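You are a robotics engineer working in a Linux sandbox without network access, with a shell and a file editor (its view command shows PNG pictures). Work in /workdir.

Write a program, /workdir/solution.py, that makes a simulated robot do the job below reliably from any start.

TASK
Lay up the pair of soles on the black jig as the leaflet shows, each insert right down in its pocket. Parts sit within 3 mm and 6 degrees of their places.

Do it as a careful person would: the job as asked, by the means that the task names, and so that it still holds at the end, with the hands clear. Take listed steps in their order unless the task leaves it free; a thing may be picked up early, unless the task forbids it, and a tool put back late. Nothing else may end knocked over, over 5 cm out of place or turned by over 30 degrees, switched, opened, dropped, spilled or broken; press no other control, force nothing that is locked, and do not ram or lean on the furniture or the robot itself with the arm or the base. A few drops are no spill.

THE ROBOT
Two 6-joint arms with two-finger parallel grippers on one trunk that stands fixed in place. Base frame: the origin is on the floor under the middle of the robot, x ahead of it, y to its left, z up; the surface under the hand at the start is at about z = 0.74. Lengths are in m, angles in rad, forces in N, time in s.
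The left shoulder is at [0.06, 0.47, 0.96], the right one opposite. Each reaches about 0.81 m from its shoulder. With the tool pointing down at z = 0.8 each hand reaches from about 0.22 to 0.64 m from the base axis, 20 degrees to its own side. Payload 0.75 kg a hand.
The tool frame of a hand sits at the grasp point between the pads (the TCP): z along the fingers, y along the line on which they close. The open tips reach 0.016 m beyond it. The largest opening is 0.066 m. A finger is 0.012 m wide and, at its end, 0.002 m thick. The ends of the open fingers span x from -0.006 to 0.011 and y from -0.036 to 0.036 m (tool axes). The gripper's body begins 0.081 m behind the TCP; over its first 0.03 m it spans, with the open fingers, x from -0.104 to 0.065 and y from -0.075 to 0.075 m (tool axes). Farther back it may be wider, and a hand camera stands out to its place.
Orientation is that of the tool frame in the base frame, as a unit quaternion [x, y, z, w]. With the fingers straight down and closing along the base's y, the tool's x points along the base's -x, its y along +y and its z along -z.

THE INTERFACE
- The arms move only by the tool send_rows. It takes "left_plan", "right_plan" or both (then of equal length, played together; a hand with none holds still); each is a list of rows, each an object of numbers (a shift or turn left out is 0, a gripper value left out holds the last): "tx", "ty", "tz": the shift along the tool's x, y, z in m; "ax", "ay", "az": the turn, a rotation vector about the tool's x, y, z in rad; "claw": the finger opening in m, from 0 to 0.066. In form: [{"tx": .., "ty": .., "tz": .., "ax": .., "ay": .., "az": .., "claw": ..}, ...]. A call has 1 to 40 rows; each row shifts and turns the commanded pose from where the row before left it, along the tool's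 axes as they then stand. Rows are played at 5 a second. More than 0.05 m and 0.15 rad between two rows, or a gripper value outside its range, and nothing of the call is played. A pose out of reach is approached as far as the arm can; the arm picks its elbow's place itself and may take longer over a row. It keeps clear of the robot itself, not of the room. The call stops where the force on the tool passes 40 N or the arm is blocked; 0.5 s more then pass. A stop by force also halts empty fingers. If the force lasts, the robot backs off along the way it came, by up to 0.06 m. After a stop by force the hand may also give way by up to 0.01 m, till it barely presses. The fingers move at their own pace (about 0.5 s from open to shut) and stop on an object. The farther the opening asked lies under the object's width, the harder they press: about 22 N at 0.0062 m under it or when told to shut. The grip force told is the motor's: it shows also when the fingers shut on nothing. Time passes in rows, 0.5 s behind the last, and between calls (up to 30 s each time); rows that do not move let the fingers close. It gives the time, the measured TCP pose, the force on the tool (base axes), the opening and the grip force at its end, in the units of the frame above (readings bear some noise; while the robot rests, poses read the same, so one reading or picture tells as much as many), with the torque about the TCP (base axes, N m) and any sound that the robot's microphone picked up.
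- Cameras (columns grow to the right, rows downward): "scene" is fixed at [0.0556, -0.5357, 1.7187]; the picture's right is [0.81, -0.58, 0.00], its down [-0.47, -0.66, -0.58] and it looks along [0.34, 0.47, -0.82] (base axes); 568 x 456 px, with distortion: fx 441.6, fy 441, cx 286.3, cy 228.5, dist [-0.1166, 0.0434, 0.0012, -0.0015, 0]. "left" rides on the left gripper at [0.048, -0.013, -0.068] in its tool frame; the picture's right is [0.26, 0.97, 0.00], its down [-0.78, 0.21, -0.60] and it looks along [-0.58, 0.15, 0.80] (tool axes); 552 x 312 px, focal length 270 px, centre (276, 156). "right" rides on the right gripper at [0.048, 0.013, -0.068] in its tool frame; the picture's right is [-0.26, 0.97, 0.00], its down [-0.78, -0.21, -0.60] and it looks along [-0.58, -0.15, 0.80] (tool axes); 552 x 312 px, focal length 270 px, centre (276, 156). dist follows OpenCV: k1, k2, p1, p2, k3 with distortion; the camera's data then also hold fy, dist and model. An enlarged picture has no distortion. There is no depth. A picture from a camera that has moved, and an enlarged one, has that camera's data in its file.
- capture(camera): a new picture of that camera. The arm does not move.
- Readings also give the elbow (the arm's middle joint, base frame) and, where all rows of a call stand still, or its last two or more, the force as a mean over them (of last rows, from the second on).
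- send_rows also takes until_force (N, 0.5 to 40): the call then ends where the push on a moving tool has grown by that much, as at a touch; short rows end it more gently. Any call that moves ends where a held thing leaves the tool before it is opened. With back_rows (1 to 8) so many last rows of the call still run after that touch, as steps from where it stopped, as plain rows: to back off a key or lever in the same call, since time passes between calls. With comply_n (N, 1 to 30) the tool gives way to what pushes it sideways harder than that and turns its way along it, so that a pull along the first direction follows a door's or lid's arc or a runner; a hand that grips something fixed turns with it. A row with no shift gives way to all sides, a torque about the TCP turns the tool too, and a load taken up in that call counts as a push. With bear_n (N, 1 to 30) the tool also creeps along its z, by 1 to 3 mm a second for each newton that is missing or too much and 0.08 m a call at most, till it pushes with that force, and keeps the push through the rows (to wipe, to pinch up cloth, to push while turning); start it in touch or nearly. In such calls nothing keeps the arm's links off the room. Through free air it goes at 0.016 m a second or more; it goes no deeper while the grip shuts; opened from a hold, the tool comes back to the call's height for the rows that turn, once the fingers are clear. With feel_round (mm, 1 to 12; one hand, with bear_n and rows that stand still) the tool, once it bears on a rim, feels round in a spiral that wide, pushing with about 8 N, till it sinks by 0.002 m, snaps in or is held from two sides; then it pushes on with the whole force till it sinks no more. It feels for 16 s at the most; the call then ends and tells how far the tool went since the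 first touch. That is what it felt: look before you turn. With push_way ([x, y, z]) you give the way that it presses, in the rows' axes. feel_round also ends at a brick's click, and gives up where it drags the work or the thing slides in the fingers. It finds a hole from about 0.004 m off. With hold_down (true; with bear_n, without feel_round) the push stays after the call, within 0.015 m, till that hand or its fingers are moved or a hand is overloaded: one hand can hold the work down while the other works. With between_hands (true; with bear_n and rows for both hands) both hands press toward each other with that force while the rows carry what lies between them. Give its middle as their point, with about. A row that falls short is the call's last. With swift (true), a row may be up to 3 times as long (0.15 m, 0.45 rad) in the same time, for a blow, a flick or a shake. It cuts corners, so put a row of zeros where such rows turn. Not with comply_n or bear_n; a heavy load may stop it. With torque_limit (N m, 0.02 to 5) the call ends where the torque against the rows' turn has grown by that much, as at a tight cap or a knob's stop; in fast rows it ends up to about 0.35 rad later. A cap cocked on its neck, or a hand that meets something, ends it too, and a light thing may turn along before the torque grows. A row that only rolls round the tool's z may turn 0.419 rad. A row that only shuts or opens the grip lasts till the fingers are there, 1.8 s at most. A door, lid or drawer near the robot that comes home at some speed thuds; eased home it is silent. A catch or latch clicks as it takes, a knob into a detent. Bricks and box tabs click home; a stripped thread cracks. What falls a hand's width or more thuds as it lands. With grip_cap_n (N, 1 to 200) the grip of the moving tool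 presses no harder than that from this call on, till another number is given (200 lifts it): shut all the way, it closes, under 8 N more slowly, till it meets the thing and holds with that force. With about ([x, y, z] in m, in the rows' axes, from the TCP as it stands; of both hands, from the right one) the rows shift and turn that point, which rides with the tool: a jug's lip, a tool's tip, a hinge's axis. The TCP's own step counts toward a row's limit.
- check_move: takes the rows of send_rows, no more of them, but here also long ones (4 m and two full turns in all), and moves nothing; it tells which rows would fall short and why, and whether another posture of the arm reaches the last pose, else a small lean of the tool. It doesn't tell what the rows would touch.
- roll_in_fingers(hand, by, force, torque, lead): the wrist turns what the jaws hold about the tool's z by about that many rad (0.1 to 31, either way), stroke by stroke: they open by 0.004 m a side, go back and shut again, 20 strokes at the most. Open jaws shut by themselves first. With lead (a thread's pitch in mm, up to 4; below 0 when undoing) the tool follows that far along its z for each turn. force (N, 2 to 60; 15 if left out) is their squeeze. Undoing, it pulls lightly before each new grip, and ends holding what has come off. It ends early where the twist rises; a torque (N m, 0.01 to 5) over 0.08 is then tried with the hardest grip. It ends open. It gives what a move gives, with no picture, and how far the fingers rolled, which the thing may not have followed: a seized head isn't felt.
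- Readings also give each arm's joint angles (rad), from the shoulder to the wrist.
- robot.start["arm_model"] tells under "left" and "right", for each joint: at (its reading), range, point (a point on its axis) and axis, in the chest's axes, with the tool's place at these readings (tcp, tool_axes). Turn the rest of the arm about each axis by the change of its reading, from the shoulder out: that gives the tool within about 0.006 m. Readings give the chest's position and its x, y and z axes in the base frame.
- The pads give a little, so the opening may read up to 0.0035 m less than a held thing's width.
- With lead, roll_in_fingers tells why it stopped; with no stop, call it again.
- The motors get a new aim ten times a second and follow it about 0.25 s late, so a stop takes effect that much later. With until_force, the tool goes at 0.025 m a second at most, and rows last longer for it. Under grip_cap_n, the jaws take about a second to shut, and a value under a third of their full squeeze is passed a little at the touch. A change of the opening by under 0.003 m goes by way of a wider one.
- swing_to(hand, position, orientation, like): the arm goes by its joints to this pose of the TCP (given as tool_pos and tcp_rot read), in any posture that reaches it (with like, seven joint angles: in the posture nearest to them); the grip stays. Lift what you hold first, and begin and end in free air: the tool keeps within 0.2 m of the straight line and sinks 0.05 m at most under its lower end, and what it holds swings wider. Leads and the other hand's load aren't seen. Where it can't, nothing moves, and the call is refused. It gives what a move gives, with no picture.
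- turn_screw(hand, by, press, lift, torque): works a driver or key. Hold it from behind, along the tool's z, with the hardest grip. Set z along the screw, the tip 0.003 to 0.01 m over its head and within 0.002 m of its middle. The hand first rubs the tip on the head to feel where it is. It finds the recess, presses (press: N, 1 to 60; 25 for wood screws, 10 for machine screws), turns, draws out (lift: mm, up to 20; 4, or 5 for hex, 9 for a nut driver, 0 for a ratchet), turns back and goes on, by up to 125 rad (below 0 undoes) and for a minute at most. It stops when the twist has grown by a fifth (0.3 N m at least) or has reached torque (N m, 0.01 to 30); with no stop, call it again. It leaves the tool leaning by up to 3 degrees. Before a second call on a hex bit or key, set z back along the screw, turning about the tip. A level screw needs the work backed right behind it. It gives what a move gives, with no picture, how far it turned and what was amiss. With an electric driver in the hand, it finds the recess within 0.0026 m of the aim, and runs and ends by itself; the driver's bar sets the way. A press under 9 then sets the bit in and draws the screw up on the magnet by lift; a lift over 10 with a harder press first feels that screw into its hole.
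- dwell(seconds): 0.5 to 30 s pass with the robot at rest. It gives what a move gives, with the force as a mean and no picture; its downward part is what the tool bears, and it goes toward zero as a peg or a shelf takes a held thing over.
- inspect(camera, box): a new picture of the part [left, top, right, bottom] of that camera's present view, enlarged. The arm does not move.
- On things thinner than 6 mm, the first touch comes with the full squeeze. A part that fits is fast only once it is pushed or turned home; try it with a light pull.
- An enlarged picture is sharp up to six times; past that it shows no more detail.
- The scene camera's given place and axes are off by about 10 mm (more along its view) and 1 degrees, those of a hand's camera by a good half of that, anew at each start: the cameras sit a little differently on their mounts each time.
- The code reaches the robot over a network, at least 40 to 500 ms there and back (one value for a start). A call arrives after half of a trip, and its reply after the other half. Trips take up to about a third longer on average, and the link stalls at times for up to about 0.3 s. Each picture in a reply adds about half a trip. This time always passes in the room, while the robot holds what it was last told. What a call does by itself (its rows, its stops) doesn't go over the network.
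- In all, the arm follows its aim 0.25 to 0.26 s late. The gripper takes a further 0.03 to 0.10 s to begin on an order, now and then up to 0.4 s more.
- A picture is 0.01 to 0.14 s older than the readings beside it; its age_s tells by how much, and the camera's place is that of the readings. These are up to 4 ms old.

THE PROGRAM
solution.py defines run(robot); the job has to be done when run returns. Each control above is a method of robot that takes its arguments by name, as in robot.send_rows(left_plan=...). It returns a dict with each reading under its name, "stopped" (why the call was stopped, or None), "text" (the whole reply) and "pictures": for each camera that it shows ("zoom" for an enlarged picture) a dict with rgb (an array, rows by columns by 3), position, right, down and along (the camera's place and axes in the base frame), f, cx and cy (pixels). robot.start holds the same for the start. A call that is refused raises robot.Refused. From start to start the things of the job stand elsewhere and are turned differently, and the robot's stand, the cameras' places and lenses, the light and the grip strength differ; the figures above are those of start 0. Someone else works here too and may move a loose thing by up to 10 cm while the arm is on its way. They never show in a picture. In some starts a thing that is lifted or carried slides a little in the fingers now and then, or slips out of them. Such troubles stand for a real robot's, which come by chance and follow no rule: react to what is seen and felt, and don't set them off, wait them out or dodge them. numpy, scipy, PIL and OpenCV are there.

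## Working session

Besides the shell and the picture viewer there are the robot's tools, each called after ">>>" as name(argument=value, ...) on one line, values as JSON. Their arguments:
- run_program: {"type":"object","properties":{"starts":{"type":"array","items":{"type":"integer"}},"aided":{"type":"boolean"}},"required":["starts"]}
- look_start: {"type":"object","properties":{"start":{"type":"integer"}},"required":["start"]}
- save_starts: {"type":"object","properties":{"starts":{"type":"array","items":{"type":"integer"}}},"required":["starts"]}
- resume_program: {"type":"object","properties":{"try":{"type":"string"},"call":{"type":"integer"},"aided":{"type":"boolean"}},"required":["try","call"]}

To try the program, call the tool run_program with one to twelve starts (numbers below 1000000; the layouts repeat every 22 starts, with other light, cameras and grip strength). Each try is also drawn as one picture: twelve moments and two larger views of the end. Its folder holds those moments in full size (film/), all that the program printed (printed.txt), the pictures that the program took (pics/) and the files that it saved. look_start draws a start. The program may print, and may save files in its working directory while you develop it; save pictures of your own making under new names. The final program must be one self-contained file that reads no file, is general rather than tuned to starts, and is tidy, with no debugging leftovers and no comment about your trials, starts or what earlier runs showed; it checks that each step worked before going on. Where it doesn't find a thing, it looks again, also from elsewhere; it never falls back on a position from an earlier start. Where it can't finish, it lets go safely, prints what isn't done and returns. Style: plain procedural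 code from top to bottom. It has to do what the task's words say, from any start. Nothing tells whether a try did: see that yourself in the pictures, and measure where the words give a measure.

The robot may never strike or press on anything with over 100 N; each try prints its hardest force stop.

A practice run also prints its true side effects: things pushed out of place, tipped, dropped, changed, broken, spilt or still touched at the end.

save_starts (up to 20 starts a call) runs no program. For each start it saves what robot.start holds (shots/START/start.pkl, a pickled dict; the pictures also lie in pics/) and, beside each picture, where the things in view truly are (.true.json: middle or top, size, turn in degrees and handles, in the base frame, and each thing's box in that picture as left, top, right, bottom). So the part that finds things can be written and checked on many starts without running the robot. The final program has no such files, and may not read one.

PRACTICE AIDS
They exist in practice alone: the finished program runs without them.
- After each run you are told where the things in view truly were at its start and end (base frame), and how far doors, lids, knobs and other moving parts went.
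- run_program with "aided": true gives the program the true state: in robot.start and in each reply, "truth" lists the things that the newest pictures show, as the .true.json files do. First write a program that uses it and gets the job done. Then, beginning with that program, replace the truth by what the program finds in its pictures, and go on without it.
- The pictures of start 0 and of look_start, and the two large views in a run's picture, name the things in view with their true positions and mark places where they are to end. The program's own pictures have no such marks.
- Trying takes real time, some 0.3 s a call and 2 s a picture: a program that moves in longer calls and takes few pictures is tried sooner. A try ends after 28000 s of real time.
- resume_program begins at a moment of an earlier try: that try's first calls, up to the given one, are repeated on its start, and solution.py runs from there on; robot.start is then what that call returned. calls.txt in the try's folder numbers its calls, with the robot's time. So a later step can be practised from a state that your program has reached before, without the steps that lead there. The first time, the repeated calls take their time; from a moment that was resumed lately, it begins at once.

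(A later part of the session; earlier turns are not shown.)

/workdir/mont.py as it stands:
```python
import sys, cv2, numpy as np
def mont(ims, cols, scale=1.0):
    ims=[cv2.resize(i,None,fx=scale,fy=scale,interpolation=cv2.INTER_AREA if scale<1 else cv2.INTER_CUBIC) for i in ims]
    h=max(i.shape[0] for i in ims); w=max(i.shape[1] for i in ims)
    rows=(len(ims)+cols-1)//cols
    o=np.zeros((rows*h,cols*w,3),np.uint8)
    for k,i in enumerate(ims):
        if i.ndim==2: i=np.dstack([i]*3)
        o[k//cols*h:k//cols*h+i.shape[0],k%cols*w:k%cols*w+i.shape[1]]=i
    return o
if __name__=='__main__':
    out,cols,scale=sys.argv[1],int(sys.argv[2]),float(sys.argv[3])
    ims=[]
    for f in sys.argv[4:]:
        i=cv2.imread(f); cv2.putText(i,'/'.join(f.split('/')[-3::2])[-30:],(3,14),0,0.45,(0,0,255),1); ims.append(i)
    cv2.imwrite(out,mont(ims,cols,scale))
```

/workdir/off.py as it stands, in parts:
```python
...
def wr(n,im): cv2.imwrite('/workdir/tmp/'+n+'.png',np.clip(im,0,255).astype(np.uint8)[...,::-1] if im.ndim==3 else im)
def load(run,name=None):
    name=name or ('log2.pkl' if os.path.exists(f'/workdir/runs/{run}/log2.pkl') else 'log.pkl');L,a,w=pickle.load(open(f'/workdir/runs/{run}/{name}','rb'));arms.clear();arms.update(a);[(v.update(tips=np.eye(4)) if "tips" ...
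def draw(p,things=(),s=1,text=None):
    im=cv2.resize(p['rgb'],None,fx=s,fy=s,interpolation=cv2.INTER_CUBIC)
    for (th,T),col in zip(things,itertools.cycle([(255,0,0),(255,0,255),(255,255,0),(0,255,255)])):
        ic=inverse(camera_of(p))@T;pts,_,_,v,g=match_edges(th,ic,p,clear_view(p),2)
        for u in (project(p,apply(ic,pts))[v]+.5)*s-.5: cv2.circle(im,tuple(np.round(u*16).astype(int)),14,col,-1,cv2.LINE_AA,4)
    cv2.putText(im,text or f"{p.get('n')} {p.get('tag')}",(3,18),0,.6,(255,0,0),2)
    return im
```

```bash
cd /workdir; grep -v "look \|held \|  seat \|likeliest" runs/022_start5/notes.txt | sed 's/, .foot_top_z.*//; s/  */ /g' | cut -c1-190 | head -210
```

```text
74.8 calibrated left 9 0.17949065445557152
74.8 fingertips left 1.0 [ 0.9098 0.7786 0.3836 0.9934 -0.0033 -1.5615]
151.6 calibrated right 9 0.1846343283184217
151.6 fingertips right 1.0 [-0.7243 0.1469 -0.4551 2.0179 -0.0222 -2.9806]
151.6 CHECKPOINT 68 ready
151.6 plan shank right cost 5.5 take 0.0 lean 0.42 False [ 0.41 -0.32 0.74] 2.62
269.2 plan shank right cost 5.7 take 0.0 lean 0.42 False [ 0.41 -0.32 0.74] 2.62
289.7 gripped [-0.0228 -0.542 0.25 ] [-0.2146 -0.944 -0.8587] width 14.4 of 16.0
309.6 laid [ 0.9271 -0.3202 -0.9279 -2.6571 1.7452 0.1771]
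313.6 CHECKPOINT 130 right outsole
313.6 plan right outsole left cost 5.5 take 0.0 lean 0.42 False [0.4539 0.0208 0.752 ] 1.57
338.4 gripped [-1.8521 0.0858 -1.0983] [-1.7538 0.3872 -1.2001] width 56.9 of 56.4
353.3 laid [ 1.0642 -0.3368 -0.5815 -2.7831 2.281 -3.6922]
356.7 plan right outsole right cost 0.0 take 0.0 lean 0.42 True [ 0.4841 -0.1092 0.752 ] 0.0
385.4 gripped [ 0.4523 -0.4289 -0.3907] [-0.145 -0.5347 -0.9113] width 56.9 of 56.4
405.7 over [ 0.1823 1.1759 14.1578 8.8937 -5.7646 -5.9139]
414.4 over [ 0.0219 -0.3105 12.3972 -2.9312 3.4308 0.5605]
416.2 in [-1.1067 0.1147 0.2862 -4.111 4.2025 -1.5027] depth 0.0
428.8 pressed [ 0.0686 -0.089 0.0774] [-3.0, -2.9, 13.7]
434.7 CHECK right outsole side 1.0 up 2.0 mean 1.0 proud 0.1 {'centre': [0.482, -0.111, 0.761], 'yaw': 0.0, 'tilt': 0
434.7 CHECKPOINT 190 left outsole
434.7 plan left outsole left cost 0.1 take 0.0 lean 0.30 True [0.4839 0.0107 0.752 ] 0.0
452.1 gripped [-0.8838 -0.052 -0.7616] [-1.2898 -0.3562 -0.7651] width 56.9 of 56.4
464.2 over [-0.8795 0.8303 11.9731 7.9741 -0.4201 -3.4537]
472.9 over [ 0.2351 -0.5018 11.752 -9.3607 -2.1428 0.0244]
474.6 in [ 0.8435 -0.7585 1.3055 -11.5121 -6.466 1.8047] depth 0.0
486.1 pressing [ 0.3699 -1.3172 1.2125] [-1.3, -0.4, 11.7]
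487.3 pressed [ 0.677 -1.6103 1.0186] [-4.9, 3.9, 14.3]
493.4 CHECK left outsole side 1.3 up 2.3 mean 0.9 proud 1.0 {'centre': [0.481, 0.011, 0.761], 'yaw': 0.0, 'tilt': 0
493.4 CHECKPOINT 229 right midsole
493.4 plan right midsole right cost 0.0 take 0.0 lean 0.30 True [ 0.4842 -0.109 0.7559] 0.0
514.2 gripped [-1.1692 -0.2895 0.3363] [-1.2685 -0.3918 -0.1645] width 50.2 of 49.2
530.4 over [ 0.131 -0.4815 14.7874 -3.1903 -1.4724 1.7023]
532.2 in [-0.0138 0.281 3.0488 -0.6123 -3.0462 0.4182] depth 0.5
545.2 pressing [1.6594 1.4226 3.1913] [-3.5, -2.7, 15.1]
546.5 pressed [1.897 2.1558 2.9945] [-6.3, -5.2, 20.9]
552.4 CHECK right midsole side 1.1 up 9.5 mean 4.3 proud 3.0 {'centre': [0.483, -0.111, 0.772], 'yaw': 0.0, 'tilt': 2
552.4 plan right midsole right cost 0.0 take 0.0 lean 0.42 True [ 0.4845 -0.1089 0.7559] -0.0
566.8 gripped [0.7607 1.7802 0.752 ] [1.2657 1.0812 0.7547] width 50.2 of 49.2
578.7 over [ 1.0123 0.5048 15.8965 5.0902 -5.4775 1.4198]
587.3 over [ 0.073 -0.3355 15.2222 5.1157 -0.7703 2.1706]
589.1 in [ 0.0681 0.3336 2.914 6.1897 -4.1255 -1.2337] depth 0.0
601.9 pressing [1.3336 0.9833 3.0675] [-2.9, -0.6, 15.3]
603.2 pressed [1.5158 1.1931 2.8666] [-6.5, -4.4, 19.9]
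609.1 CHECK right midsole side 1.6 up 0.3 mean -0.3 proud 2.9 {'centre': [0.482, -0.111, 0.768], 'yaw': 0.0, 'tilt': 0
609.1 plan right midsole right cost 3.8 take 3.6 lean 0.10 True [ 0.4841 -0.1093 0.7559] 0.01
627.4 gripped [-0.3005 -0.0079 -0.089 ] [-0.4045 0.3926 -0.3761] width 56.0 of 49.2
627.4 NOT HELD 0.056
631.1 plan right midsole right cost 3.8 take 3.8 lean 0.52 True [ 0.4841 -0.1093 0.7559] 0.01
649.3 gripped [-0.2581 -0.6742 -0.4753] [-0.113 -0.0529 0.4104] width 49.4 of 49.2
661.2 over [-0.289 0.0179 15.2182 0.9855 -3.7112 0.9475]
663.1 in [ 0.6253 1.5391 9.7961 5.0755 -17.2664 -5.72 ] depth 0.0
677.0 pressed [0.9277 0.6485 0.1044] [-1.8, -1.0, 10.0]
683.1 CHECK right midsole side 2.0 up 1.3 mean 0.1 proud 0.1 {'centre': [0.482, -0.11, 0.768], 'yaw': 0.0, 'tilt': 0
683.1 CHECKPOINT 343 left midsole
683.1 plan left midsole right cost 3.4 take 0.5 lean 0.30 True [0.4831 0.0109 0.7559] 0.01
702.1 gripped [-1.1579 -0.6966 -0.6368] [-1.2622 -0.5944 -1.056 ] width 50.2 of 49.2
720.2 over [-0.201 -0.8688 15.5368 -7.7292 4.2318 0.2007]
731.6 over [ 0.0332 -0.3208 10.3417 0.8007 -8.1858 -2.0976]
733.3 in [ 0.5231 0.8701 6.6418 7.5959 -14.1291 -4.7997] depth 1.3
746.5 pressed [2.1333 0.9507 0.6231] [-0.2, -1.2, 10.2]
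752.2 CHECK left midsole side 1.6 up 1.9 mean 0.6 proud 0.6 {'centre': [0.481, 0.011, 0.768], 'yaw': 0.0, 'tilt': 0
752.2 CHECKPOINT 383 right cushion
752.2 plan cushion right cost 0.0 take 0.0 lean 0.42 True [ 0.4045 -0.1108 0.7669] -0.0
774.1 gripped [ 0.2313 -1.4436 -1.7864] [ 1.1319 -0.2698 -1.4812] width 32.6 of 34.0
795.0 over [ 0.9308 -0.2358 12.7703 7.158 -3.6138 -0.8471]
795.0 SPOILED (np.float64(3.0782331690367437), np.float64(-1.593008677895568), np.float64(0.1))
796.5 in [ 1.2784 -0.3193 7.5619 6.3379 -7.003 3.2924] depth 6.8
809.1 pressed [ 1.0506 0.2738 -0.6334] [-3.3, -1.9, 13.2]
814.6 CHECK cushion right near True out -0.4 at [15.7058 6.5056] mean -0.9 proud -0.6 {'centre': [0.403, -0.112, 0.773], 'yaw': -158.0, 'tilt': 0
814.6 CHECKPOINT 416 left cushion
814.6 plan cushion left cost 0.0 take 0.0 lean 0.42 True [0.404 0.0132 0.7669] 0.0
833.4 gripped [-1.0031 1.3445 -1.5573] [-1.0965 1.2495 -1.757 ] width 32.0 of 34.0
846.2 over [-0.3285 -0.6128 14.2446 1.4424 -3.1652 -2.4388]
846.2 SPOILED (np.float64(2.778160447056288), np.float64(2.0544958094740533), np.float64(0.0))
847.7 in [ 0.0156 -1.1712 9.0347 3.395 -5.1651 -1.9644] depth 7.6
859.6 pressing [ 0.3306 -1.1754 0.8176] [-2.0, 1.3, 9.5]
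860.9 pressed [ 0.8342 -1.6703 0.6221] [-1.3, 0.3, 15.1]
866.5 CHECK cushion left near True out -0.2 at [ 6.5055 -15.7056] mean -0.8 proud 0.6 {'centre': [0.402, 0.01, 0.773], 'yaw': -39.0, 'tilt': 0
866.5 CHECKPOINT 449 right shank
866.5 plan shank right cost 0.0 take 0.0 lean 0.42 True [ 0.4662 -0.1171 0.7694] 0.0
889.3 gripped [-1.8526 0.5504 -0.4041] [-1.862 0.8419 -0.5081] width 14.8 of 16.0
907.7 over [ 0.7308 -0.4632 8.2279 2.1713 -0.2952 3.0644]
907.7 SPOILED (np.float64(1.2516785674181574), np.float64(-4.019563608676392), np.float64(0.1))
909.2 in [ 1.7376 0.5482 5.5595 5.5513 -4.584 6.0752] depth 3.7
921.7 pressed [-1.5589 2.5174 -5.5411] [2.1, 2.8, 6.3]
927.1 CHECK shank right near True out 0.7 at [-27.4472 -6.7642] mean -1.8 proud -5.5 {'centre': [0.466, -0.128, 0.778], 'yaw': -3.0, 'tilt': 3
950.5 plan shank right cost 1.5 take 0.0 lean 0.52 True [ 0.4658 -0.1173 0.7694] 0.0
1031.2 plan shank left cost inf take inf lean 0.15 True [ 0.4658 -0.1173 0.7694] 0.0
1064.8 plan shank right cost 18.0 take 18.0 lean 0.42 True [ 0.4658 -0.1173 0.7694] 0.0
1096.6 CALL 541 send_rows stopped in row 3 (right hand): the force on the tool passed its limit at 58 N (the readings are from after the stop); the commanded pose is now the measured one tim
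1096.6 blocked [ -9.408 -0.8723 -26.5136]
1098.7 plan shank right cost 18.2 take 18.1 lean 0.30 True [ 0.4658 -0.1173 0.7694] 0.0
1184.9 plan shank left cost 25.8 take 18.0 lean 0.61 False [0.35 0.13 0.74] 1.31
1340.1 plan shank right cost 0.0 take 0.0 lean 0.42 True [ 0.4658 -0.1173 0.7694] 0.0
1496.6 plan shank right cost 0.0 take 0.0 lean 0.42 True [ 0.4658 -0.1173 0.7694] 0.0
1531.7 plan shank left cost 6.7 take 0.0 lean 0.42 False [0.35 0.13 0.74] 1.31
1684.1 plan shank left cost inf take inf lean 0.15 True [ 0.4658 -0.1173 0.7694] 0.0
1714.5 plan shank right cost 3.7 take 3.0 lean 0.70 True [ 0.4658 -0.1173 0.7694] 0.0
1721.8 moved [ -2.4486 -15.4166 -2.5768 0. 0. 22.8261]
1721.8 plan shank right cost 7.1 take 6.9 lean 0.61 True [ 0.4658 -0.1173 0.7694] 0.0
1738.3 gripped [-0.8545 -0.974 -1.3225] [-0.5995 -0.6611 -0.6293] width 15.6 of 16.0
1740.1 NOT HELD 0.0001
1743.0 plan shank right cost 6.8 take 5.8 lean 0.61 True [ 0.4658 -0.1173 0.7694] 0.0
1759.1 gripped [ 0.2438 0.6974 -0.39 ] [ 0.6406 1.0096 -0.2905] width 14.1 of 16.0
1774.6 over [ 4.705 7.6337 19.0172 50.8811 -75.4149 43.3487]
1788.2 over [ 4.3885 5.8364 18.6353 45.7196 -66.0059 32.0184]
1804.4 laid [ 0.04 0.504 0.6068 5.0226 -3.7499 -2.4729]
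1817.5 pressed [1.4118 0.7016 0.1092] [-0.9, 0.7, 11.9]
1823.5 CHECK right midsole side 1.7 up 0.5 mean 0.1 proud 0.1 {'centre': [0.482, -0.111, 0.768], 'yaw': 0.0, 'tilt': 0
1823.5 plan shank right cost 7.3 take 7.0 lean 0.61 True [ 0.4672 -0.1169 0.7694] 0.01
1840.5 gripped [-1.0268 -0.1967 0.3539] [ 0.2826 -0.8919 0.0551] width 14.2 of 16.0
1842.2 NOT HELD 0.0
1845.6 plan shank right cost 5.6 take 4.6 lean 0.61 True [ 0.4672 -0.1169 0.7694] 0.01
1861.7 gripped [-1.2513 -1.2064 0.738 ] [-1.9744 0.6966 0.6413] width 14.0 of 16.0
1876.9 over [ 3.8502 7.4519 18.6126 50.9993 -65.46 41.6222]
1889.8 over [ 4.4517 4.9737 18.4173 43.2564 -55.591 26.0555]
1902.4 over [ 4.6333 4.8558 18.2137 38.1559 -58.1392 22.1487]
1915.0 over [ 3.8097 5.4318 18.1114 36.9501 -55.7108 26.2269]
1927.4 over [ 4.0961 4.8412 17.8084 38.1823 -53.8846 22.4887]
1939.9 over [ 3.6367 4.7236 17.9126 37.5949 -47.9091 24.3728]
1941.5 CALL 938 send_rows stopped in row 5 (right hand): the force on the tool passed its limit at 40 N (the readings are from after the stop); the commanded pose is now the measured one tim
1941.5 in [ 6.0917 6.2955 18.3367 36.3884 -64.2398 34.8288] depth 0.0
1954.9 pressed [-0.5235 -2.8959 -4.9293] [-9.3, -10.5, 6.2]
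1960.7 CHECK shank right near True out 0.1 at [1.2413 7.9997] mean -0.2 proud -4.9 {'centre': [0.495, -0.108, 0.776], 'yaw': 11.0, 'tilt': 3
1960.7 plan shank right cost 4.6 take 4.6 lean 0.52 True [ 0.4673 -0.117 0.7694] 0.0
1977.6 gripped [-0.8269 -0.7176 0.5622] [-2.3621 0.7781 -0.1466] width 0.0 of 16.0
1977.6 NOT HELD 0.0
1980.6 plan shank right cost 4.9 take 4.7 lean 0.10 True [ 0.4673 -0.117 0.7694] 0.0
2001.9 gripped [ 0.7876 -0.3062 0.2536] [-0.515 -0.4078 -0.9504] width 0.0 of 16.0
2001.9 NOT HELD 0.0
2005.4 plan shank right cost 2.8 take 2.1 lean 0.52 True [ 0.4673 -0.117 0.7694] 0.0
2024.3 gripped [-0.7466 0.1174 0.4847] [-1.4684 -0.0772 -0.7313] width 0.2 of 16.0
2024.3 NOT HELD 0.0002
2027.8 plan shank right cost 4.9 take 3.9 lean 0.10 True [ 0.4673 -0.117 0.7694] 0.0
2051.1 gripped [-0.3926 -0.3341 0.6913] [-1.4946 -0.33 -0.9248] width 0.0 of 16.0
2051.1 NOT HELD 0.0
2054.7 plan shank right cost 3.8 take 2.3 lean 0.52 True [ 0.4673 -0.117 0.7694] 0.0
2072.4 gripped [-0.9677 -0.5537 0.736 ] [-2.8835 0.0358 -1.2869] width 0.0 of 16.0
2072.4 NOT HELD 0.0
2076.4 plan shank right cost 5.8 take 4.0 lean 0.10 True [ 0.4673 -0.117 0.7694] 0.0
2097.0 gripped [-0.0454 0.5577 0.5763] [-0.5449 0.2536 -0.9371] width 0.2 of 16.0
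2097.0 NOT HELD 0.0002
2100.8 plan shank right cost 3.9 take 3.9 lean 0.42 True [ 0.4673 -0.117 0.7694] 0.0
2120.9 gripped [0.0812 0.3301 0.7986] [-2.606 0.3024 -4.048 ] width 0.2 of 16.0
2120.9 NOT HELD 0.0002
```

View /workdir/runs/022_start5/film.png

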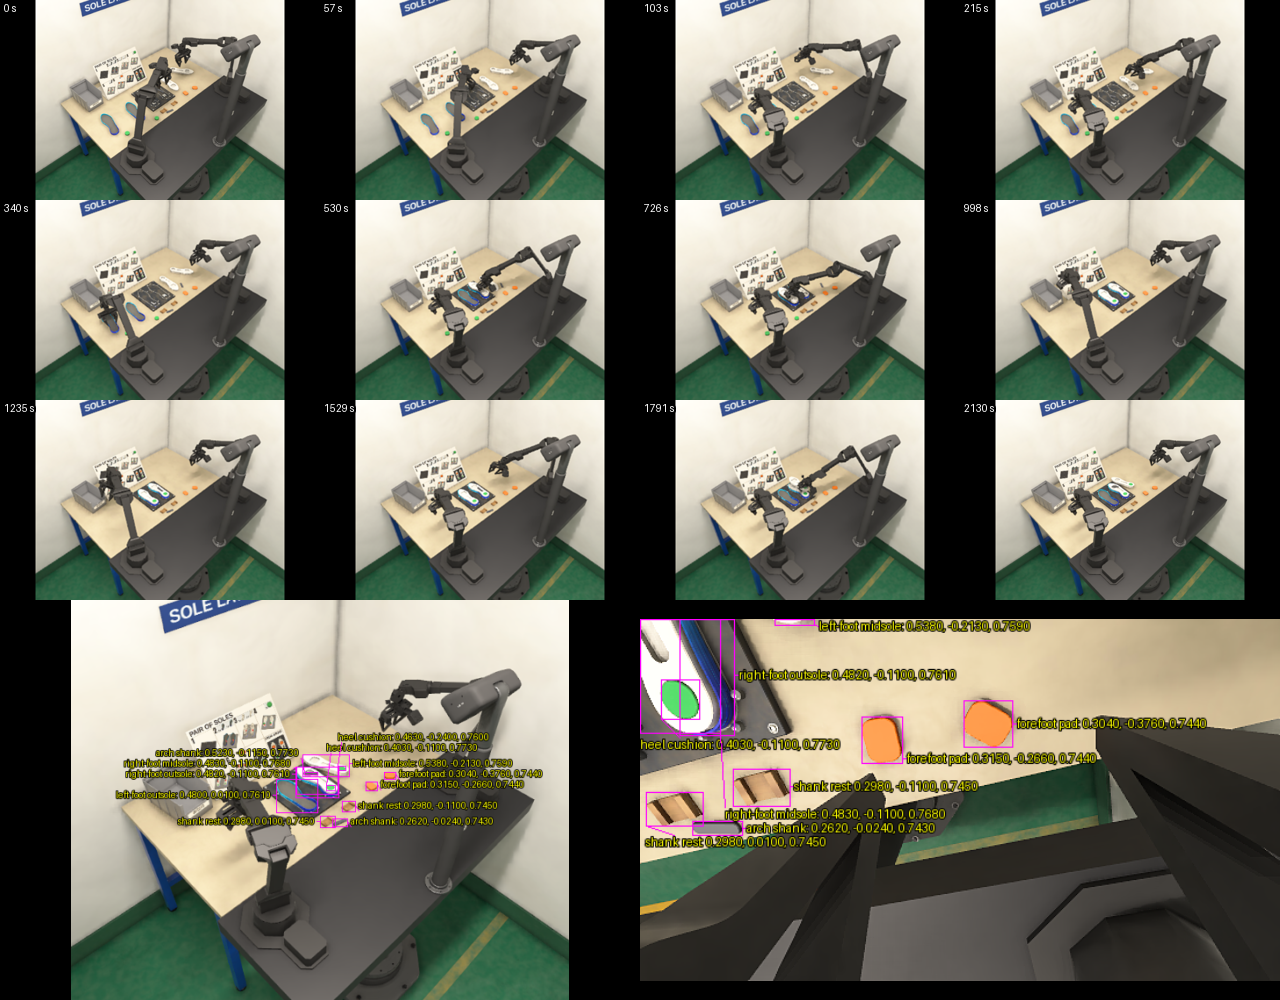

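```bash
cd /workdir && for s in 1 2 3; do echo "== $s"; grep "CHECK \|nudge\|SPOILED\|NOT HELD\|DROP\|blocked\|moved\|CALL\|plan\| in \[" runs/022_start$s/notes.txt | sed 's/, .foot_top_z.*//; s/  */ /g; s/np.float64//g; s/\(\.[0-9][0-9][0-9]\)[0-9]*/\1/g; s/.centre.: //' | cut -c1-170; done
```

```text
== 1
173.4 plan shank right cost 5.4 take 0.0 lean 0.15 False [ 0.41 -0.23 0.74] -2.62
242.5 plan right outsole left cost 5.9 take 0.0 lean 0.42 False [ 0.459 -0.072 0.752 ] -1.31
290.3 plan right outsole right cost 0.3 take 0.0 lean 0.10 True [ 0.480 -0.102 0.752 ] 0.02
352.5 in [ 0.261 0.713 0.856 6.624 -7.260 -3.235] depth 0.0
375.7 CHECK right outsole side 1.9 up 2.0 mean -3.7 proud 0.4 {[0.481, -0.11, 0.761], 'yaw': 0.0, 'tilt': 0
375.7 plan left outsole left cost 0.0 take 0.0 lean 0.42 True [0.478 0.017 0.752 ] 0.02
429.7 in [ 0.636 0.940 3.838 -20.861 -12.791 18.015] depth 0.0
450.3 CHECK left outsole side 1.8 up 2.4 mean 1.0 proud -0.5 {[0.482, 0.01, 0.761], 'yaw': 0.0, 'tilt': 0
450.3 plan right midsole right cost 0.3 take 0.0 lean 0.10 True [ 0.480 -0.101 0.755] 0.01
494.1 in [ 0.398 -0.153 2.570 -0.354 -0.036 0.999 ] depth 2.1
516.3 CHECK right midsole side 1.3 up 0.7 mean -0.7 proud 0.4 {[0.482, -0.109, 0.768], 'yaw': 0.0, 'tilt': 0
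516.3 plan left midsole right cost 5.1 take 0.1 lean 0.42 False [ 0.53 -0.29 0.74] 1.05
562.2 plan left midsole right cost 0.0 take 0.0 lean 0.52 True [0.478 0.016 0.755] 0.02
621.1 in [ 1.748 -0.911 4.840 9.294 -8.513 -3.454] depth 2.7
643.1 CHECK left midsole side 2.0 up 0.7 mean -0.5 proud 0.8 {[0.481, 0.01, 0.768], 'yaw': 1.0, 'tilt': 0
643.1 plan cushion left cost 0.0 take 0.0 lean 0.52 True [ 0.400 -0.104 0.766] -1.29
685.8 SPOILED ((3.023), (-1.935), (0.0))
687.7 in [ 3.521 0.968 10.649 1.034 -14.775 4.674] depth 5.4
708.6 CHECK cushion right near True out -0.1 at [ 6.505 15.705] mean -0.9 proud -0.5 {[0.402, -0.11, 0.773], 'yaw': -21.0, 'tilt': 0
708.6 plan cushion left cost 0.0 take 0.0 lean 0.42 True [0.398 0.016 0.766] 0.03
747.1 SPOILED ((-1.385), (-4.119), (0.0))
749.0 in [ 1.377 -1.273 10.546 -8.678 -12.054 -6.556] depth 6.2
769.7 CHECK cushion left near True out -0.5 at [17. 0.] mean -0.8 proud -0.5 {[0.402, 0.011, 0.773], 'yaw': 21.0, 'tilt': 0
769.7 plan shank right cost 0.0 take 0.0 lean 0.42 True [ 0.462 -0.109 0.769] 0.01
813.3 SPOILED ((-3.744), (1.097), (0.0))
815.0 in [ 0.840 0.295 5.325 1.682 -10.186 -0.452] depth 3.4
839.0 CHECK shank right near True out 0.3 at [30. 1.7] mean 0.1 proud 3.5 {[0.463, -0.117, 0.773], 'yaw': 180.0, 'tilt': 0
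857.9 nudge right [-0.992 -0.121 -0. ] [-1. -0. -0.] [ 0.627 -0.471 0.109]
860.4 nudged 0.040 [0.280 1.358 0.131]
880.9 CHECK shank right near True out 0.3 at [-22.289 7.999] mean 0.1 proud 0.6 {[0.463, -0.117, 0.773], 'yaw': 180.0, 'tilt': 0
880.9 plan shank right cost 0.3 take 0.0 lean 0.61 True [0.460 0.024 0.769] 0.03
919.2 SPOILED ((2.748), (3.215), (0.0))
921.0 in [ 0.444 -0.178 5.509 0.537 -3.417 -2.090] depth 4.0
943.8 CHECK shank left near True out 2.9 at [24.766 7.909 ] mean 0.8 proud 2.3 {[0.465, 0.022, 0.776], 'yaw': -178.0, 'tilt': 27
956.0 nudge right [-0.250 -0.968 -0. ] [ 0. -1. 0.] [-1.354 -0.873 -1.795]
958.6 nudged 0.040 [-2.11 1.815 -1.616]
980.8 CHECK shank left near True out 0.4 at [25.215 -7.814] mean 0.1 proud 0.5 {[0.464, 0.018, 0.773], 'yaw': 179.0, 'tilt': 0
980.8 plan pad right cost 0.0 take 0.0 lean 0.42 True [ 0.531 -0.100 0.763] 0.01
1019.8 SPOILED ((2.775), (3.329), (-0.1))
1021.7 in [ 1.359 2.115 7.949 -0.148 -4.379 1.722] depth 4.3
1045.3 CHECK pad right near True out 5.6 at [ 7.156 22.913] mean -0.7 proud 4.5 {[0.534, -0.104, 0.774], 'yaw': 168.0, 'tilt': 15
1057.6 nudge right [-0.139 -0.990 -0. ] [-0.258 -0.965 0. ] [-0.551 -0.237 -0.706 ]
1060.4 nudged 0.040 [-1.097 0.678 -1.602]
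1083.2 CHECK pad right near True out 2.1 at [17.641 13.647] mean -0.3 proud 4.6 {[0.534, -0.11, 0.773], 'yaw': 171.0, 'tilt': 12
1101.3 nudge right [-0.968 -0.248 -0. ] [-0.965 -0.258 -0. ] [-0.389 -0.463 -0.562]
1103.9 nudged 0.039 [-1.991 -0.073 -1.431]
1125.0 CHECK pad right near True out 0.1 at [ 7.156 22.913] mean -0.7 proud 0.4 {[0.532, -0.11, 0.768], 'yaw': 180.0, 'tilt': 0
1125.0 plan pad right cost 5.5 take 0.0 lean 0.70 True [0.529 0.019 0.763] 0.01
1167.5 SPOILED ((-0.438), (4.018), (0.0))
1169.2 in [-0.900 0.278 7.825 7.615 6.455 -0.997] depth 4.0
1190.6 CHECK pad left near True out -0.4 at [14.898 18.866] mean -0.7 proud 0.7 {[0.532, 0.011, 0.768], 'yaw': 180.0, 'tilt': 0
== 2
156.6 plan shank left cost inf take inf lean 0.15 True [ 0.533 -0.047 0.77 ] 0.01
212.1 plan shank left cost inf take inf lean 0.15 True [ 0.533 -0.047 0.77 ] 0.01
290.8 plan right outsole left cost 8.0 take 0.3 lean 0.70 False [0.503 0.002 0.752 ] 1.57
316.1 blocked [ 3.731 -1.360 0.285]
318.2 plan right outsole left cost 9.9 take 2.2 lean 0.70 False [0.503 0.002 0.752 ] 1.57
330.7 blocked [ 3.484 -0.736 1.090]
332.8 plan right outsole left cost 11.9 take 4.2 lean 0.70 False [0.503 0.002 0.752 ] 1.57
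346.1 blocked [ 3.708 -1.054 1.996]
348.2 plan right outsole left cost 13.9 take 6.2 lean 0.70 False [0.503 0.002 0.752 ] 1.57
384.1 plan right outsole right cost 0.0 take 0.0 lean 0.52 True [ 0.534 -0.107 0.752 ] 0.01
444.5 in [ 1.008 0.285 5.733 7.206 -3.319 -4.630] depth 0.0
464.2 CHECK right outsole side 0.4 up 2.0 mean 1.0 proud 0.8 {[0.531, -0.11, 0.761], 'yaw': 0.0, 'tilt': 0
464.2 plan left outsole left cost 0.0 take 0.0 lean 0.52 True [0.533 0.012 0.752 ] 0.01
496.7 in [-0.739 0.067 -0.279 2.849 7.133 0.392] depth 0.0
515.2 CHECK left outsole side 1.6 up 1.6 mean 0.2 proud -0.3 {[0.532, 0.01, 0.761], 'yaw': 0.0, 'tilt': 0
515.2 plan right midsole right cost 5.5 take 0.0 lean 0.15 False [ 0.59 -0.35 0.74] -0.52
558.0 plan right midsole right cost 0.0 take 0.0 lean 0.42 True [ 0.533 -0.107 0.755] 0.01
587.6 in [ 1.751 -1.665 4.543 -3.728 -0.397 -1.614] depth 2.1
606.2 CHECK right midsole side 1.5 up 0.2 mean -0.2 proud 0.8 {[0.531, -0.11, 0.768], 'yaw': 0.0, 'tilt': 0
606.2 plan left midsole right cost 0.7 take 0.0 lean 0.70 True [0.533 0.011 0.755] 0.01
646.5 in [ 0.664 -1.434 4.964 -0.077 -0.932 -4.290] depth 2.6
666.4 CHECK left midsole side 1.1 up -0.3 mean -0.9 proud 0.8 {[0.531, 0.01, 0.768], 'yaw': 0.0, 'tilt': 0
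666.4 plan cushion right cost 0.0 take 0.0 lean 0.42 True [ 0.454 -0.109 0.766] 0.0
705.3 plan cushion right cost 0.0 take 0.0 lean 0.42 True [ 0.454 -0.109 0.766] 0.0
746.0 SPOILED ((-1.093), (3.751), (0.1))
747.5 in [ 1.129 1.355 10.464 0.695 -8.628 1.045] depth 7.5
766.5 CHECK cushion right near True out -0.5 at [17. 0.] mean -0.9 proud 0.2 {[0.452, -0.111, 0.773], 'yaw': -89.0, 'tilt': 0
766.5 plan cushion left cost 0.0 take 0.0 lean 0.42 True [0.453 0.012 0.766] 0.01
802.5 SPOILED ((-3.714), (1.627), (0.0))
804.2 in [ 1.601 -2.719 9.090 -8.166 -4.84 -1.734] depth 6.3
823.3 CHECK cushion left near True out -0.4 at [ 8.499 -14.722 ] mean -0.9 proud -0.8 {[0.452, 0.011, 0.773], 'yaw': -81.0, 'tilt': 0
823.3 plan shank right cost 0.0 take 0.0 lean 0.42 True [ 0.516 -0.114 0.769] 0.0
863.9 SPOILED ((3.519), (1.788), (0.1))
865.5 in [ 2.088 -0.358 5.076 -4.827 -5.006 -0.712] depth 3.4
885.7 CHECK shank right near True out 5.6 at [30. 1.7] mean 0.8 proud 2.3 {[0.519, -0.117, 0.775], 'yaw': -180.0, 'tilt': 4
903.0 nudge right [-0.993 -0.110 -0. ] [-1. -0. -0.] [ 0.576 -0.057 -0.058]
905.3 nudged 0.040 [ 3.487 -0.994 1.744 ]
925.4 CHECK shank right near True out 0.2 at [-25.215 7.814] mean 0.0 proud 0.6 {[0.514, -0.117, 0.773], 'yaw': 180.0, 'tilt': 0
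925.4 plan shank left cost inf take inf lean 0.15 True [0.514 0.019 0.769] 0.01
952.7 plan shank right cost 20.0 take 18.0 lean 0.70 True [0.514 0.019 0.769] 0.01
1059.2 plan shank left cost inf take inf lean 0.15 True [0.514 0.019 0.769] 0.01
1091.6 plan shank left cost inf take inf lean 0.15 True [0.514 0.019 0.769] 0.01
1161.0 plan shank left cost 6.4 take 0.0 lean 0.61 False [0.56 0.13 0.74] 3.14
1221.3 plan shank left cost 0.2 take 0.0 lean 0.52 True [0.514 0.019 0.769] 0.01
1256.0 SPOILED ((-0.739), (-3.595), (0.0))
1257.5 in [-0.194 0.118 2.565 8.611 14.146 -0.392] depth 2.2
1277.5 CHECK shank left near True out 1.7 at [22.289 -7.999] mean 0.4 proud 2.0 {[0.514, 0.015, 0.775], 'yaw': 179.0, 'tilt': 20
1288.2 nudge left [-0.059 0.998 0. ] [-0. 1. -0.] [ 0.035 -0.279 -0.364]
1290.9 nudged 0.040 [-1.625 -0.954 -2.456]
1310.0 CHECK shank left near True out 0.2 at [13.465 -7.999] mean 0.0 proud -0.3 {[0.513, 0.016, 0.773], 'yaw': -179.0, 'tilt': 0
1310.0 plan pad right cost 0.0 take 0.0 lean 0.52 True [ 0.585 -0.107 0.763] 0.0
1348.1 SPOILED ((0.567), (4.138), (0.0))
1349.6 in [ 1.365 0.508 8.487 1.595 -3.913 -1.259] depth 5.0
1369.9 CHECK pad right near True out 4.5 at [ 1.206 22.999] mean -0.4 proud 4.3 {[0.583, -0.105, 0.773], 'yaw': -2.0, 'tilt': 13
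1381.2 nudge right [ 0.000 -1. -0. ] [ 0. -1. 0.] [-0.609 0.097 -1.996]
1383.8 nudged 0.041 [-0.668 1.444 -2.091]
1402.3 CHECK pad right near True out -0.2 at [16.586 16.423] mean -0.7 proud 0.7 {[0.583, -0.11, 0.768], 'yaw': 0.0, 'tilt': 0
1402.3 plan pad right cost 8.8 take 2.0 lean 0.70 True [0.584 0.012 0.763] 0.01
1459.8 SPOILED ((-2.456), (-1.552), (0.1))
1461.5 in [ 2.679 1.868 7.847 -1.696 -5.194 8.081] depth 4.8
1482.2 CHECK pad left near True out 1.5 at [ 7.156 22.913] mean -0.2 proud 4.1 {[0.581, 0.01, 0.773], 'yaw': -174.0, 'tilt': 12
1498.4 nudge left [-0.140 -0.990 -0. ] [-0.258 -0.965 0. ] [-1.450 1.463 -0.619]
1500.9 nudged 0.046 [-1.573 0.343 -1.731]
1519.2 CHECK pad left near True out -0.6 at [-16.586 -16.423] mean -0.8 proud -0.5 {[0.582, 0.009, 0.768], 'yaw': -180.0, 'tilt': 0
== 3
235.2 plan shank right cost 9.7 take 2.1 lean 0.70 False [ 0.47 -0.35 0.74] 2.88
281.7 plan right outsole left cost 13.3 take 0.0 lean 0.42 False [0.5 0.34 0.74] 1.57
307.3 CALL 133 send_rows stopped in row 6 (left hand): the held thing left the tool; the commanded pose is now the measured one time_s: 307.3 left_tool_pos: [0.521, 0.399
307.3 NOT HELD 0.000
310.4 plan right outsole left cost 14.3 take 1.0 lean 0.30 False [0.5 0.34 0.74] 1.57
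341.6 plan right outsole left cost 7.3 take 0.0 lean 0.70 False [0.507 0.008 0.752 ] 1.57
376.6 plan right outsole right cost 0.0 take 0.0 lean 0.52 True [ 0.536 -0.122 0.752 ] -0.02
418.4 plan right outsole right cost 0.0 take 0.0 lean 0.42 True [ 0.536 -0.122 0.752 ] -0.02
479.3 in [ -0.215 -0.094 5.32 1.014 -10.329 -4.286] depth 0.0
496.6 CHECK right outsole side 1.3 up 1.7 mean 1.0 proud 0.6 {[0.531, -0.11, 0.761], 'yaw': 0.0, 'tilt': 0
496.6 plan left outsole left cost 0.3 take 0.0 lean 0.61 True [ 0.538 -0.001 0.752 ] -0.02
571.5 in [ 0.050 -0.125 6.454 0.218 -6.064 0.419] depth 0.0
590.3 CHECK left outsole side 3.4 up 8.6 mean 3.5 proud 4.6 {[0.528, 0.009, 0.765], 'yaw': 0.0, 'tilt': 3
590.3 plan left outsole left cost 0.3 take 0.0 lean 0.61 True [ 0.538 -0.002 0.752 ] -0.02
609.1 CALL 303 send_rows stopped in row 8 (left hand): the held thing left the tool; the commanded pose is now the measured one time_s: 609.1 left_tool_pos: [0.494, 0.108
609.1 DROPPED 0.0
625.3 plan left outsole left cost 12.5 take 12.2 lean 0.61 True [ 0.538 -0.002 0.752 ] -0.02
641.8 moved [ -1.361 -3.132 8.543 -209.870 21.439 16.052]
641.8 plan left outsole left cost 0.3 take 0.0 lean 0.61 True [ 0.538 -0.002 0.752 ] -0.02
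669.8 in [ 0.390 1.607 4.660 -1.518 -3.231 10.126] depth 0.0
689.5 CHECK left outsole side 0.8 up 0.3 mean -0.7 proud -0.3 {[0.531, 0.01, 0.761], 'yaw': 0.0, 'tilt': 0
689.5 plan right midsole right cost 7.0 take 1.8 lean 0.52 False [ 0.56 -0.44 0.74] 1.05
695.3 plan right midsole right cost 7.3 take 1.9 lean 0.15 False [ 0.59 -0.41 0.74] 0.79
736.6 plan right midsole right cost 0.0 take 0.0 lean 0.42 True [ 0.536 -0.120 0.755] -0.02
783.8 in [ 1.498 -1.159 7.774 1.898 -14.848 -5.031] depth 0.1
802.5 CHECK right midsole side 1.2 up 1.5 mean 0.3 proud 0.8 {[0.532, -0.11, 0.768], 'yaw': 0.0, 'tilt': 0
802.5 plan left midsole right cost 5.7 take 0.0 lean 0.30 False [ 0.53 -0.26 0.74] -0.26
841.1 plan left midsole right cost 0.7 take 0.0 lean 0.70 True [ 0.537 -0.002 0.755] -0.02
904.9 in [ 0.779 -0.482 5.196 6.142 -11.337 -2.852] depth 2.3
924.5 CHECK left midsole side 1.1 up 1.0 mean -0.3 proud 1.2 {[0.531, 0.01, 0.768], 'yaw': 0.0, 'tilt': 0
924.5 plan cushion right cost 0.3 take 0.0 lean 0.61 True [ 0.456 -0.121 0.766] -0.02
968.3 SPOILED ((1.801), (2.772), (0.0))
970.0 in [ 1.450 0.740 10.120 0.715 -6.711 -5.791] depth 4.7
988.3 CHECK cushion right near True out -0.7 at [ 8.499 -14.722 ] mean -1.0 proud 0.3 {[0.452, -0.112, 0.773], 'yaw': -6.0, 'tilt': 0
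988.3 plan cushion left cost 0.0 take 0.0 lean 0.42 True [0.458 0.001 0.766] -1.59
1026.2 SPOILED ((0.349), (3.761), (0.0))
1027.9 in [ 2.171 1.127 7.823 8.404 -13.884 0.319 ] depth 4.5
1046.1 CHECK cushion left near True out -0.1 at [14.722 -8.499] mean -0.7 proud -0.9 {[0.452, 0.011, 0.773], 'yaw': -151.0, 'tilt': 0
1046.1 plan shank right cost 0.0 take 0.0 lean 0.42 True [ 0.518 -0.128 0.769] -0.02
1093.6 SPOILED ((-3.056), (-0.149), (0.1))
1095.2 in [ 2.606 2.982 4.550 2.822 -5.582 6.234] depth 2.2
1113.4 CHECK shank right near True out 0.0 at [27.447 6.764] mean -0.1 proud 0.5 {[0.514, -0.117, 0.773], 'yaw': 180.0, 'tilt': 0
1113.4 plan shank right cost 5.9 take 2.6 lean 0.70 True [0.520 0.006 0.769] -0.02
1158.6 SPOILED ((-2.908), (1.590), (0.0))
1160.1 in [ 0.535 0.342 3.453 -3.563 -5.380 0.684] depth 2.4
1179.9 CHECK shank left near True out 2.2 at [27.447 6.764] mean 0.4 proud 3.4 {[0.514, 0.02, 0.775], 'yaw': -178.0, 'tilt': 22
1195.8 nudge left [-0.650 -0.759 -0. ] [-0.5 -0.866 0. ] [ 1.118 -0.277 -2.018]
1198.0 nudged 0.040 [ 1.874 1.754 -3.222]
1216.2 CHECK shank left near True out 0.1 at [16.406 -7.999] mean 0.0 proud 0.1 {[0.513, 0.018, 0.773], 'yaw': -180.0, 'tilt': 0
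1216.2 plan pad right cost 0.0 take 0.0 lean 0.42 True [ 0.587 -0.122 0.763] -0.02
1255.3 SPOILED ((3.197), (0.317), (0.0))
1256.7 in [ 1.125 -0.946 7.788 -3.286 -12.987 -0.306 ] depth 3.3
1274.1 CHECK pad right near True out -0.4 at [16.586 16.423] mean -0.8 proud 0.8 {[0.582, -0.11, 0.768], 'yaw': 0.0, 'tilt': 0
1274.1 plan pad right cost 6.4 take 0.0 lean 0.70 True [ 0.588 -0.001 0.763] -0.02
1315.3 SPOILED ((3.216), (-0.438), (0.0))
1316.8 in [ 0.740 0.494 7.517 -0.409 -8.415 -2.431] depth 3.8
1335.8 CHECK pad left near True out -0.4 at [-14.897 -18.865] mean -0.8 proud 0.7 {[0.582, 0.011, 0.768], 'yaw': -180.0, 'tilt': 0
```

```bash
cd /workdir && sed -n '/^921.7/,/^1759.1/p' runs/022_start5/notes.txt | sed 's/  */ /g' | cut -c1-150; cat > t22.py <<'EOF'
from off import *
L=load('022_start5')
P=[p for p in L if p['n']>=478 and p['tag']!='find'][:4]+[p for p in L if p['n']>=478 and p['tag']=='find'][:2]+[p for p in L if p['n']>=478 and p['tag'] in('take far','take near')][2:12]
ims=[draw(p,s=.85) for p in P]
wr('a',np.vstack([np.hstack(ims[i:i+4]) for i in range(0,16,4)]))
EOF
python t22.py
```

```text
921.7 pressed [-1.5589 2.5174 -5.5411] [2.1, 2.8, 6.3]
927.1 seat fit 0.84 seen 0.66 [-0.0825 -0.2158 -0.0002 0. -0. 1.5012]
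927.1 seat fit 0.85 seen 0.61 [-0.0337 -0.0138 -0.0002 -0. -0. -1.7684]
927.1 CHECK shank right near True out 0.7 at [-27.4472 -6.7642] mean -1.8 proud -5.5 {'centre': [0.466, -0.128, 0.778], 'yaw': -3.0, 'tilt': 3, 'foot_
927.1 look shank 2 fit 0.47 seen 2.00 wider -0.52 [ 0.8568 3.1254 -0.4135 0.2638 70.7252 -92.6382] z 0.7690
950.5 likeliest shank [0.34, 0.34, 0.3, 0.26] [0.3939 0.0448 0.772 ]
950.5 plan shank right cost 1.5 take 0.0 lean 0.52 True [ 0.4658 -0.1173 0.7694] 0.0
958.0 look shank 1 fit 0.35 seen 1.00 wider -0.14 [-10.9442 -9.8043 -1.9651 -0.0026 9.6887 -54.6508] z 0.7700
976.9 likeliest shank [0.3, 0.21, 0.16, 0.16] False
1031.2 likeliest shank [0.28, 0.26, 0.25, 0.23] [0.726 0.068 0.74 ]
1031.2 plan shank left cost inf take inf lean 0.15 True [ 0.4658 -0.1173 0.7694] 0.0
1064.8 likeliest shank [0.42, 0.3, 0.21, 0.16] [ 0.4579 -0.1492 0.752 ]
1064.8 plan shank right cost 18.0 take 18.0 lean 0.42 True [ 0.4658 -0.1173 0.7694] 0.0
1086.2 look shank 1 fit 0.73 seen 1.00 wider -0.11 [ 2.7982 5.6175 -1.8362 -0.0064 27.7588 -73.7985] z 0.7502
1089.0 look shank 2 fit 0.61 seen 2.00 wider -0.62 [ 0.9758 3.9783 -2.6335 -0.0035 -5.0138 3.2391] z 0.7475
1096.6 CALL 541 send_rows stopped in row 3 (right hand): the force on the tool passed its limit at 58 N (the readings are from after the stop); the co
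1096.6 blocked [ -9.408 -0.8723 -26.5136]
1098.7 plan shank right cost 18.2 take 18.1 lean 0.30 True [ 0.4658 -0.1173 0.7694] 0.0
1110.0 look shank 1 fit 0.79 seen 1.00 wider -0.45 [ -2.6777 4.1551 -5.5622 -0.0029 -13.3792 4.6057] z 0.7419
1112.8 look shank 2 fit 0.55 seen 2.00 wider -0.98 [ 5.5014 -6.1458 -26.7708 -0.0124 33.3925 6.6262] z 0.7152
1130.7 likeliest shank [0.3, 0.24, 0.21, 0.18] False
1184.9 likeliest shank [0.26, 0.25, 0.25, 0.21] [0.726 0.34 0.74 ]
1184.9 plan shank left cost 25.8 take 18.0 lean 0.61 False [0.35 0.13 0.74] 1.31
1209.7 look shank 1 fit 0.19 seen 1.00 wider 0.07 [ 1.4016 -13.4405 2.5062 -0.2099 -13.3929 257.9409] z 0.7425
1223.5 likeliest shank [0.3, 0.23, 0.16, 0.09] False
1277.9 likeliest shank [0.25, 0.23, 0.23, 0.21] False
1340.1 likeliest shank [0.2, 0.17, 0.17, 0.17] [0.3539 0.0068 0.772 ]
1340.1 plan shank right cost 0.0 take 0.0 lean 0.42 True [ 0.4658 -0.1173 0.7694] 0.0
1358.4 look shank 1 fit 0.50 seen 1.00 wider 0.02 [ -4.7212 2.5764 1.2385 -0.13 -18.7159 -153.9799] z 0.7732
1382.7 likeliest shank [0.3, 0.21, 0.12, 0.11] False
1435.8 likeliest shank [0.25, 0.22, 0.18, 0.18] False
1496.6 likeliest shank [0.24, 0.22, 0.21, 0.2] [ 0.4699 -0.1732 0.752 ]
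1496.6 plan shank right cost 0.0 take 0.0 lean 0.42 True [ 0.4658 -0.1173 0.7694] 0.0
1508.4 look shank 1 fit 0.44 seen 1.00 wider 0.13 [-1.0668 -9.3821 1.6794 -0.0231 11.782 6.3324] z 0.7537
1531.7 likeliest shank [0.32, 0.32, 0.3, 0.26] [0.4379 0.0628 0.752 ]
1531.7 plan shank left cost 6.7 take 0.0 lean 0.42 False [0.35 0.13 0.74] 1.31
1549.7 look shank 1 fit 0.23 seen 1.00 wider 0.07 [ 13.3502 -1.3337 2.0686 0.0067 -7.8603 -455.4001] z 0.7541
1572.5 likeliest shank [0.3, 0.18, 0.14, 0.1] False
1625.4 likeliest shank [0.25, 0.2, 0.2, 0.19] False
1684.1 likeliest shank [0.22, 0.22, 0.21, 0.16] [ 0.722 -0.042 0.74 ]
1684.1 plan shank left cost inf take inf lean 0.15 True [ 0.4658 -0.1173 0.7694] 0.0
1714.5 likeliest shank [0.39, 0.3, 0.27, 0.25] [0.4419 0.0488 0.772 ]
1714.5 plan shank right cost 3.7 take 3.0 lean 0.70 True [ 0.4658 -0.1173 0.7694] 0.0
1719.0 look shank 1 fit 0.67 seen 1.00 wider 0.38 [ -1.4304 -16.911 5.9433 -0.0014 -21.1728 24.8166] z 0.7779
1721.8 look shank 2 fit 0.62 seen 2.00 wider 0.72 [ -1.1609 1.5214 -8.4969 0.0025 -16.248 -1.9971] z 0.7694
1721.8 moved [ -2.4486 -15.4166 -2.5768 0. 0. 22.8261]
1721.8 plan shank right cost 7.1 take 6.9 lean 0.61 True [ 0.4658 -0.1173 0.7694] 0.0
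1727.1 look shank 1 fit 0.62 seen 1.00 wider 0.46 [ 1.4193 -1.7177 6.0412 -0.0007 -22.6574 -3.654 ] z 0.7755
1730.0 look shank 2 fit 0.62 seen 2.00 wider 0.82 [-0.6253 1.5748 -5.7026 0.0003 13.8747 10.6035] z 0.7697
1738.3 gripped [-0.8545 -0.974 -1.3225] [-0.5995 -0.6611 -0.6293] width 15.6 of 16.0
1740.1 CALL 812 send_rows stopped in row 6 (right hand): the held thing left the tool; the commanded pose is now the measured one time_s: 1740.1 left_
1740.1 NOT HELD 0.0001
1743.0 plan shank right cost 6.8 take 5.8 lean 0.61 True [ 0.4658 -0.1173 0.7694] 0.0
1748.1 look shank 1 fit 0.62 seen 1.00 wider 0.49 [ 0.9428 -1.1281 6.1205 0.008 -24.1655 -16.3912] z 0.7759
1751.1 look shank 2 fit 0.62 seen 2.00 wider 0.82 [-1.9388 1.7202 -6.4954 0.0001 0.1904 5.4355] z 0.7693
1759.1 gripped [ 0.2438 0.6974 -0.39 ] [ 0.6406 1.0096 -0.2905] width 14.1 of 16.0
```

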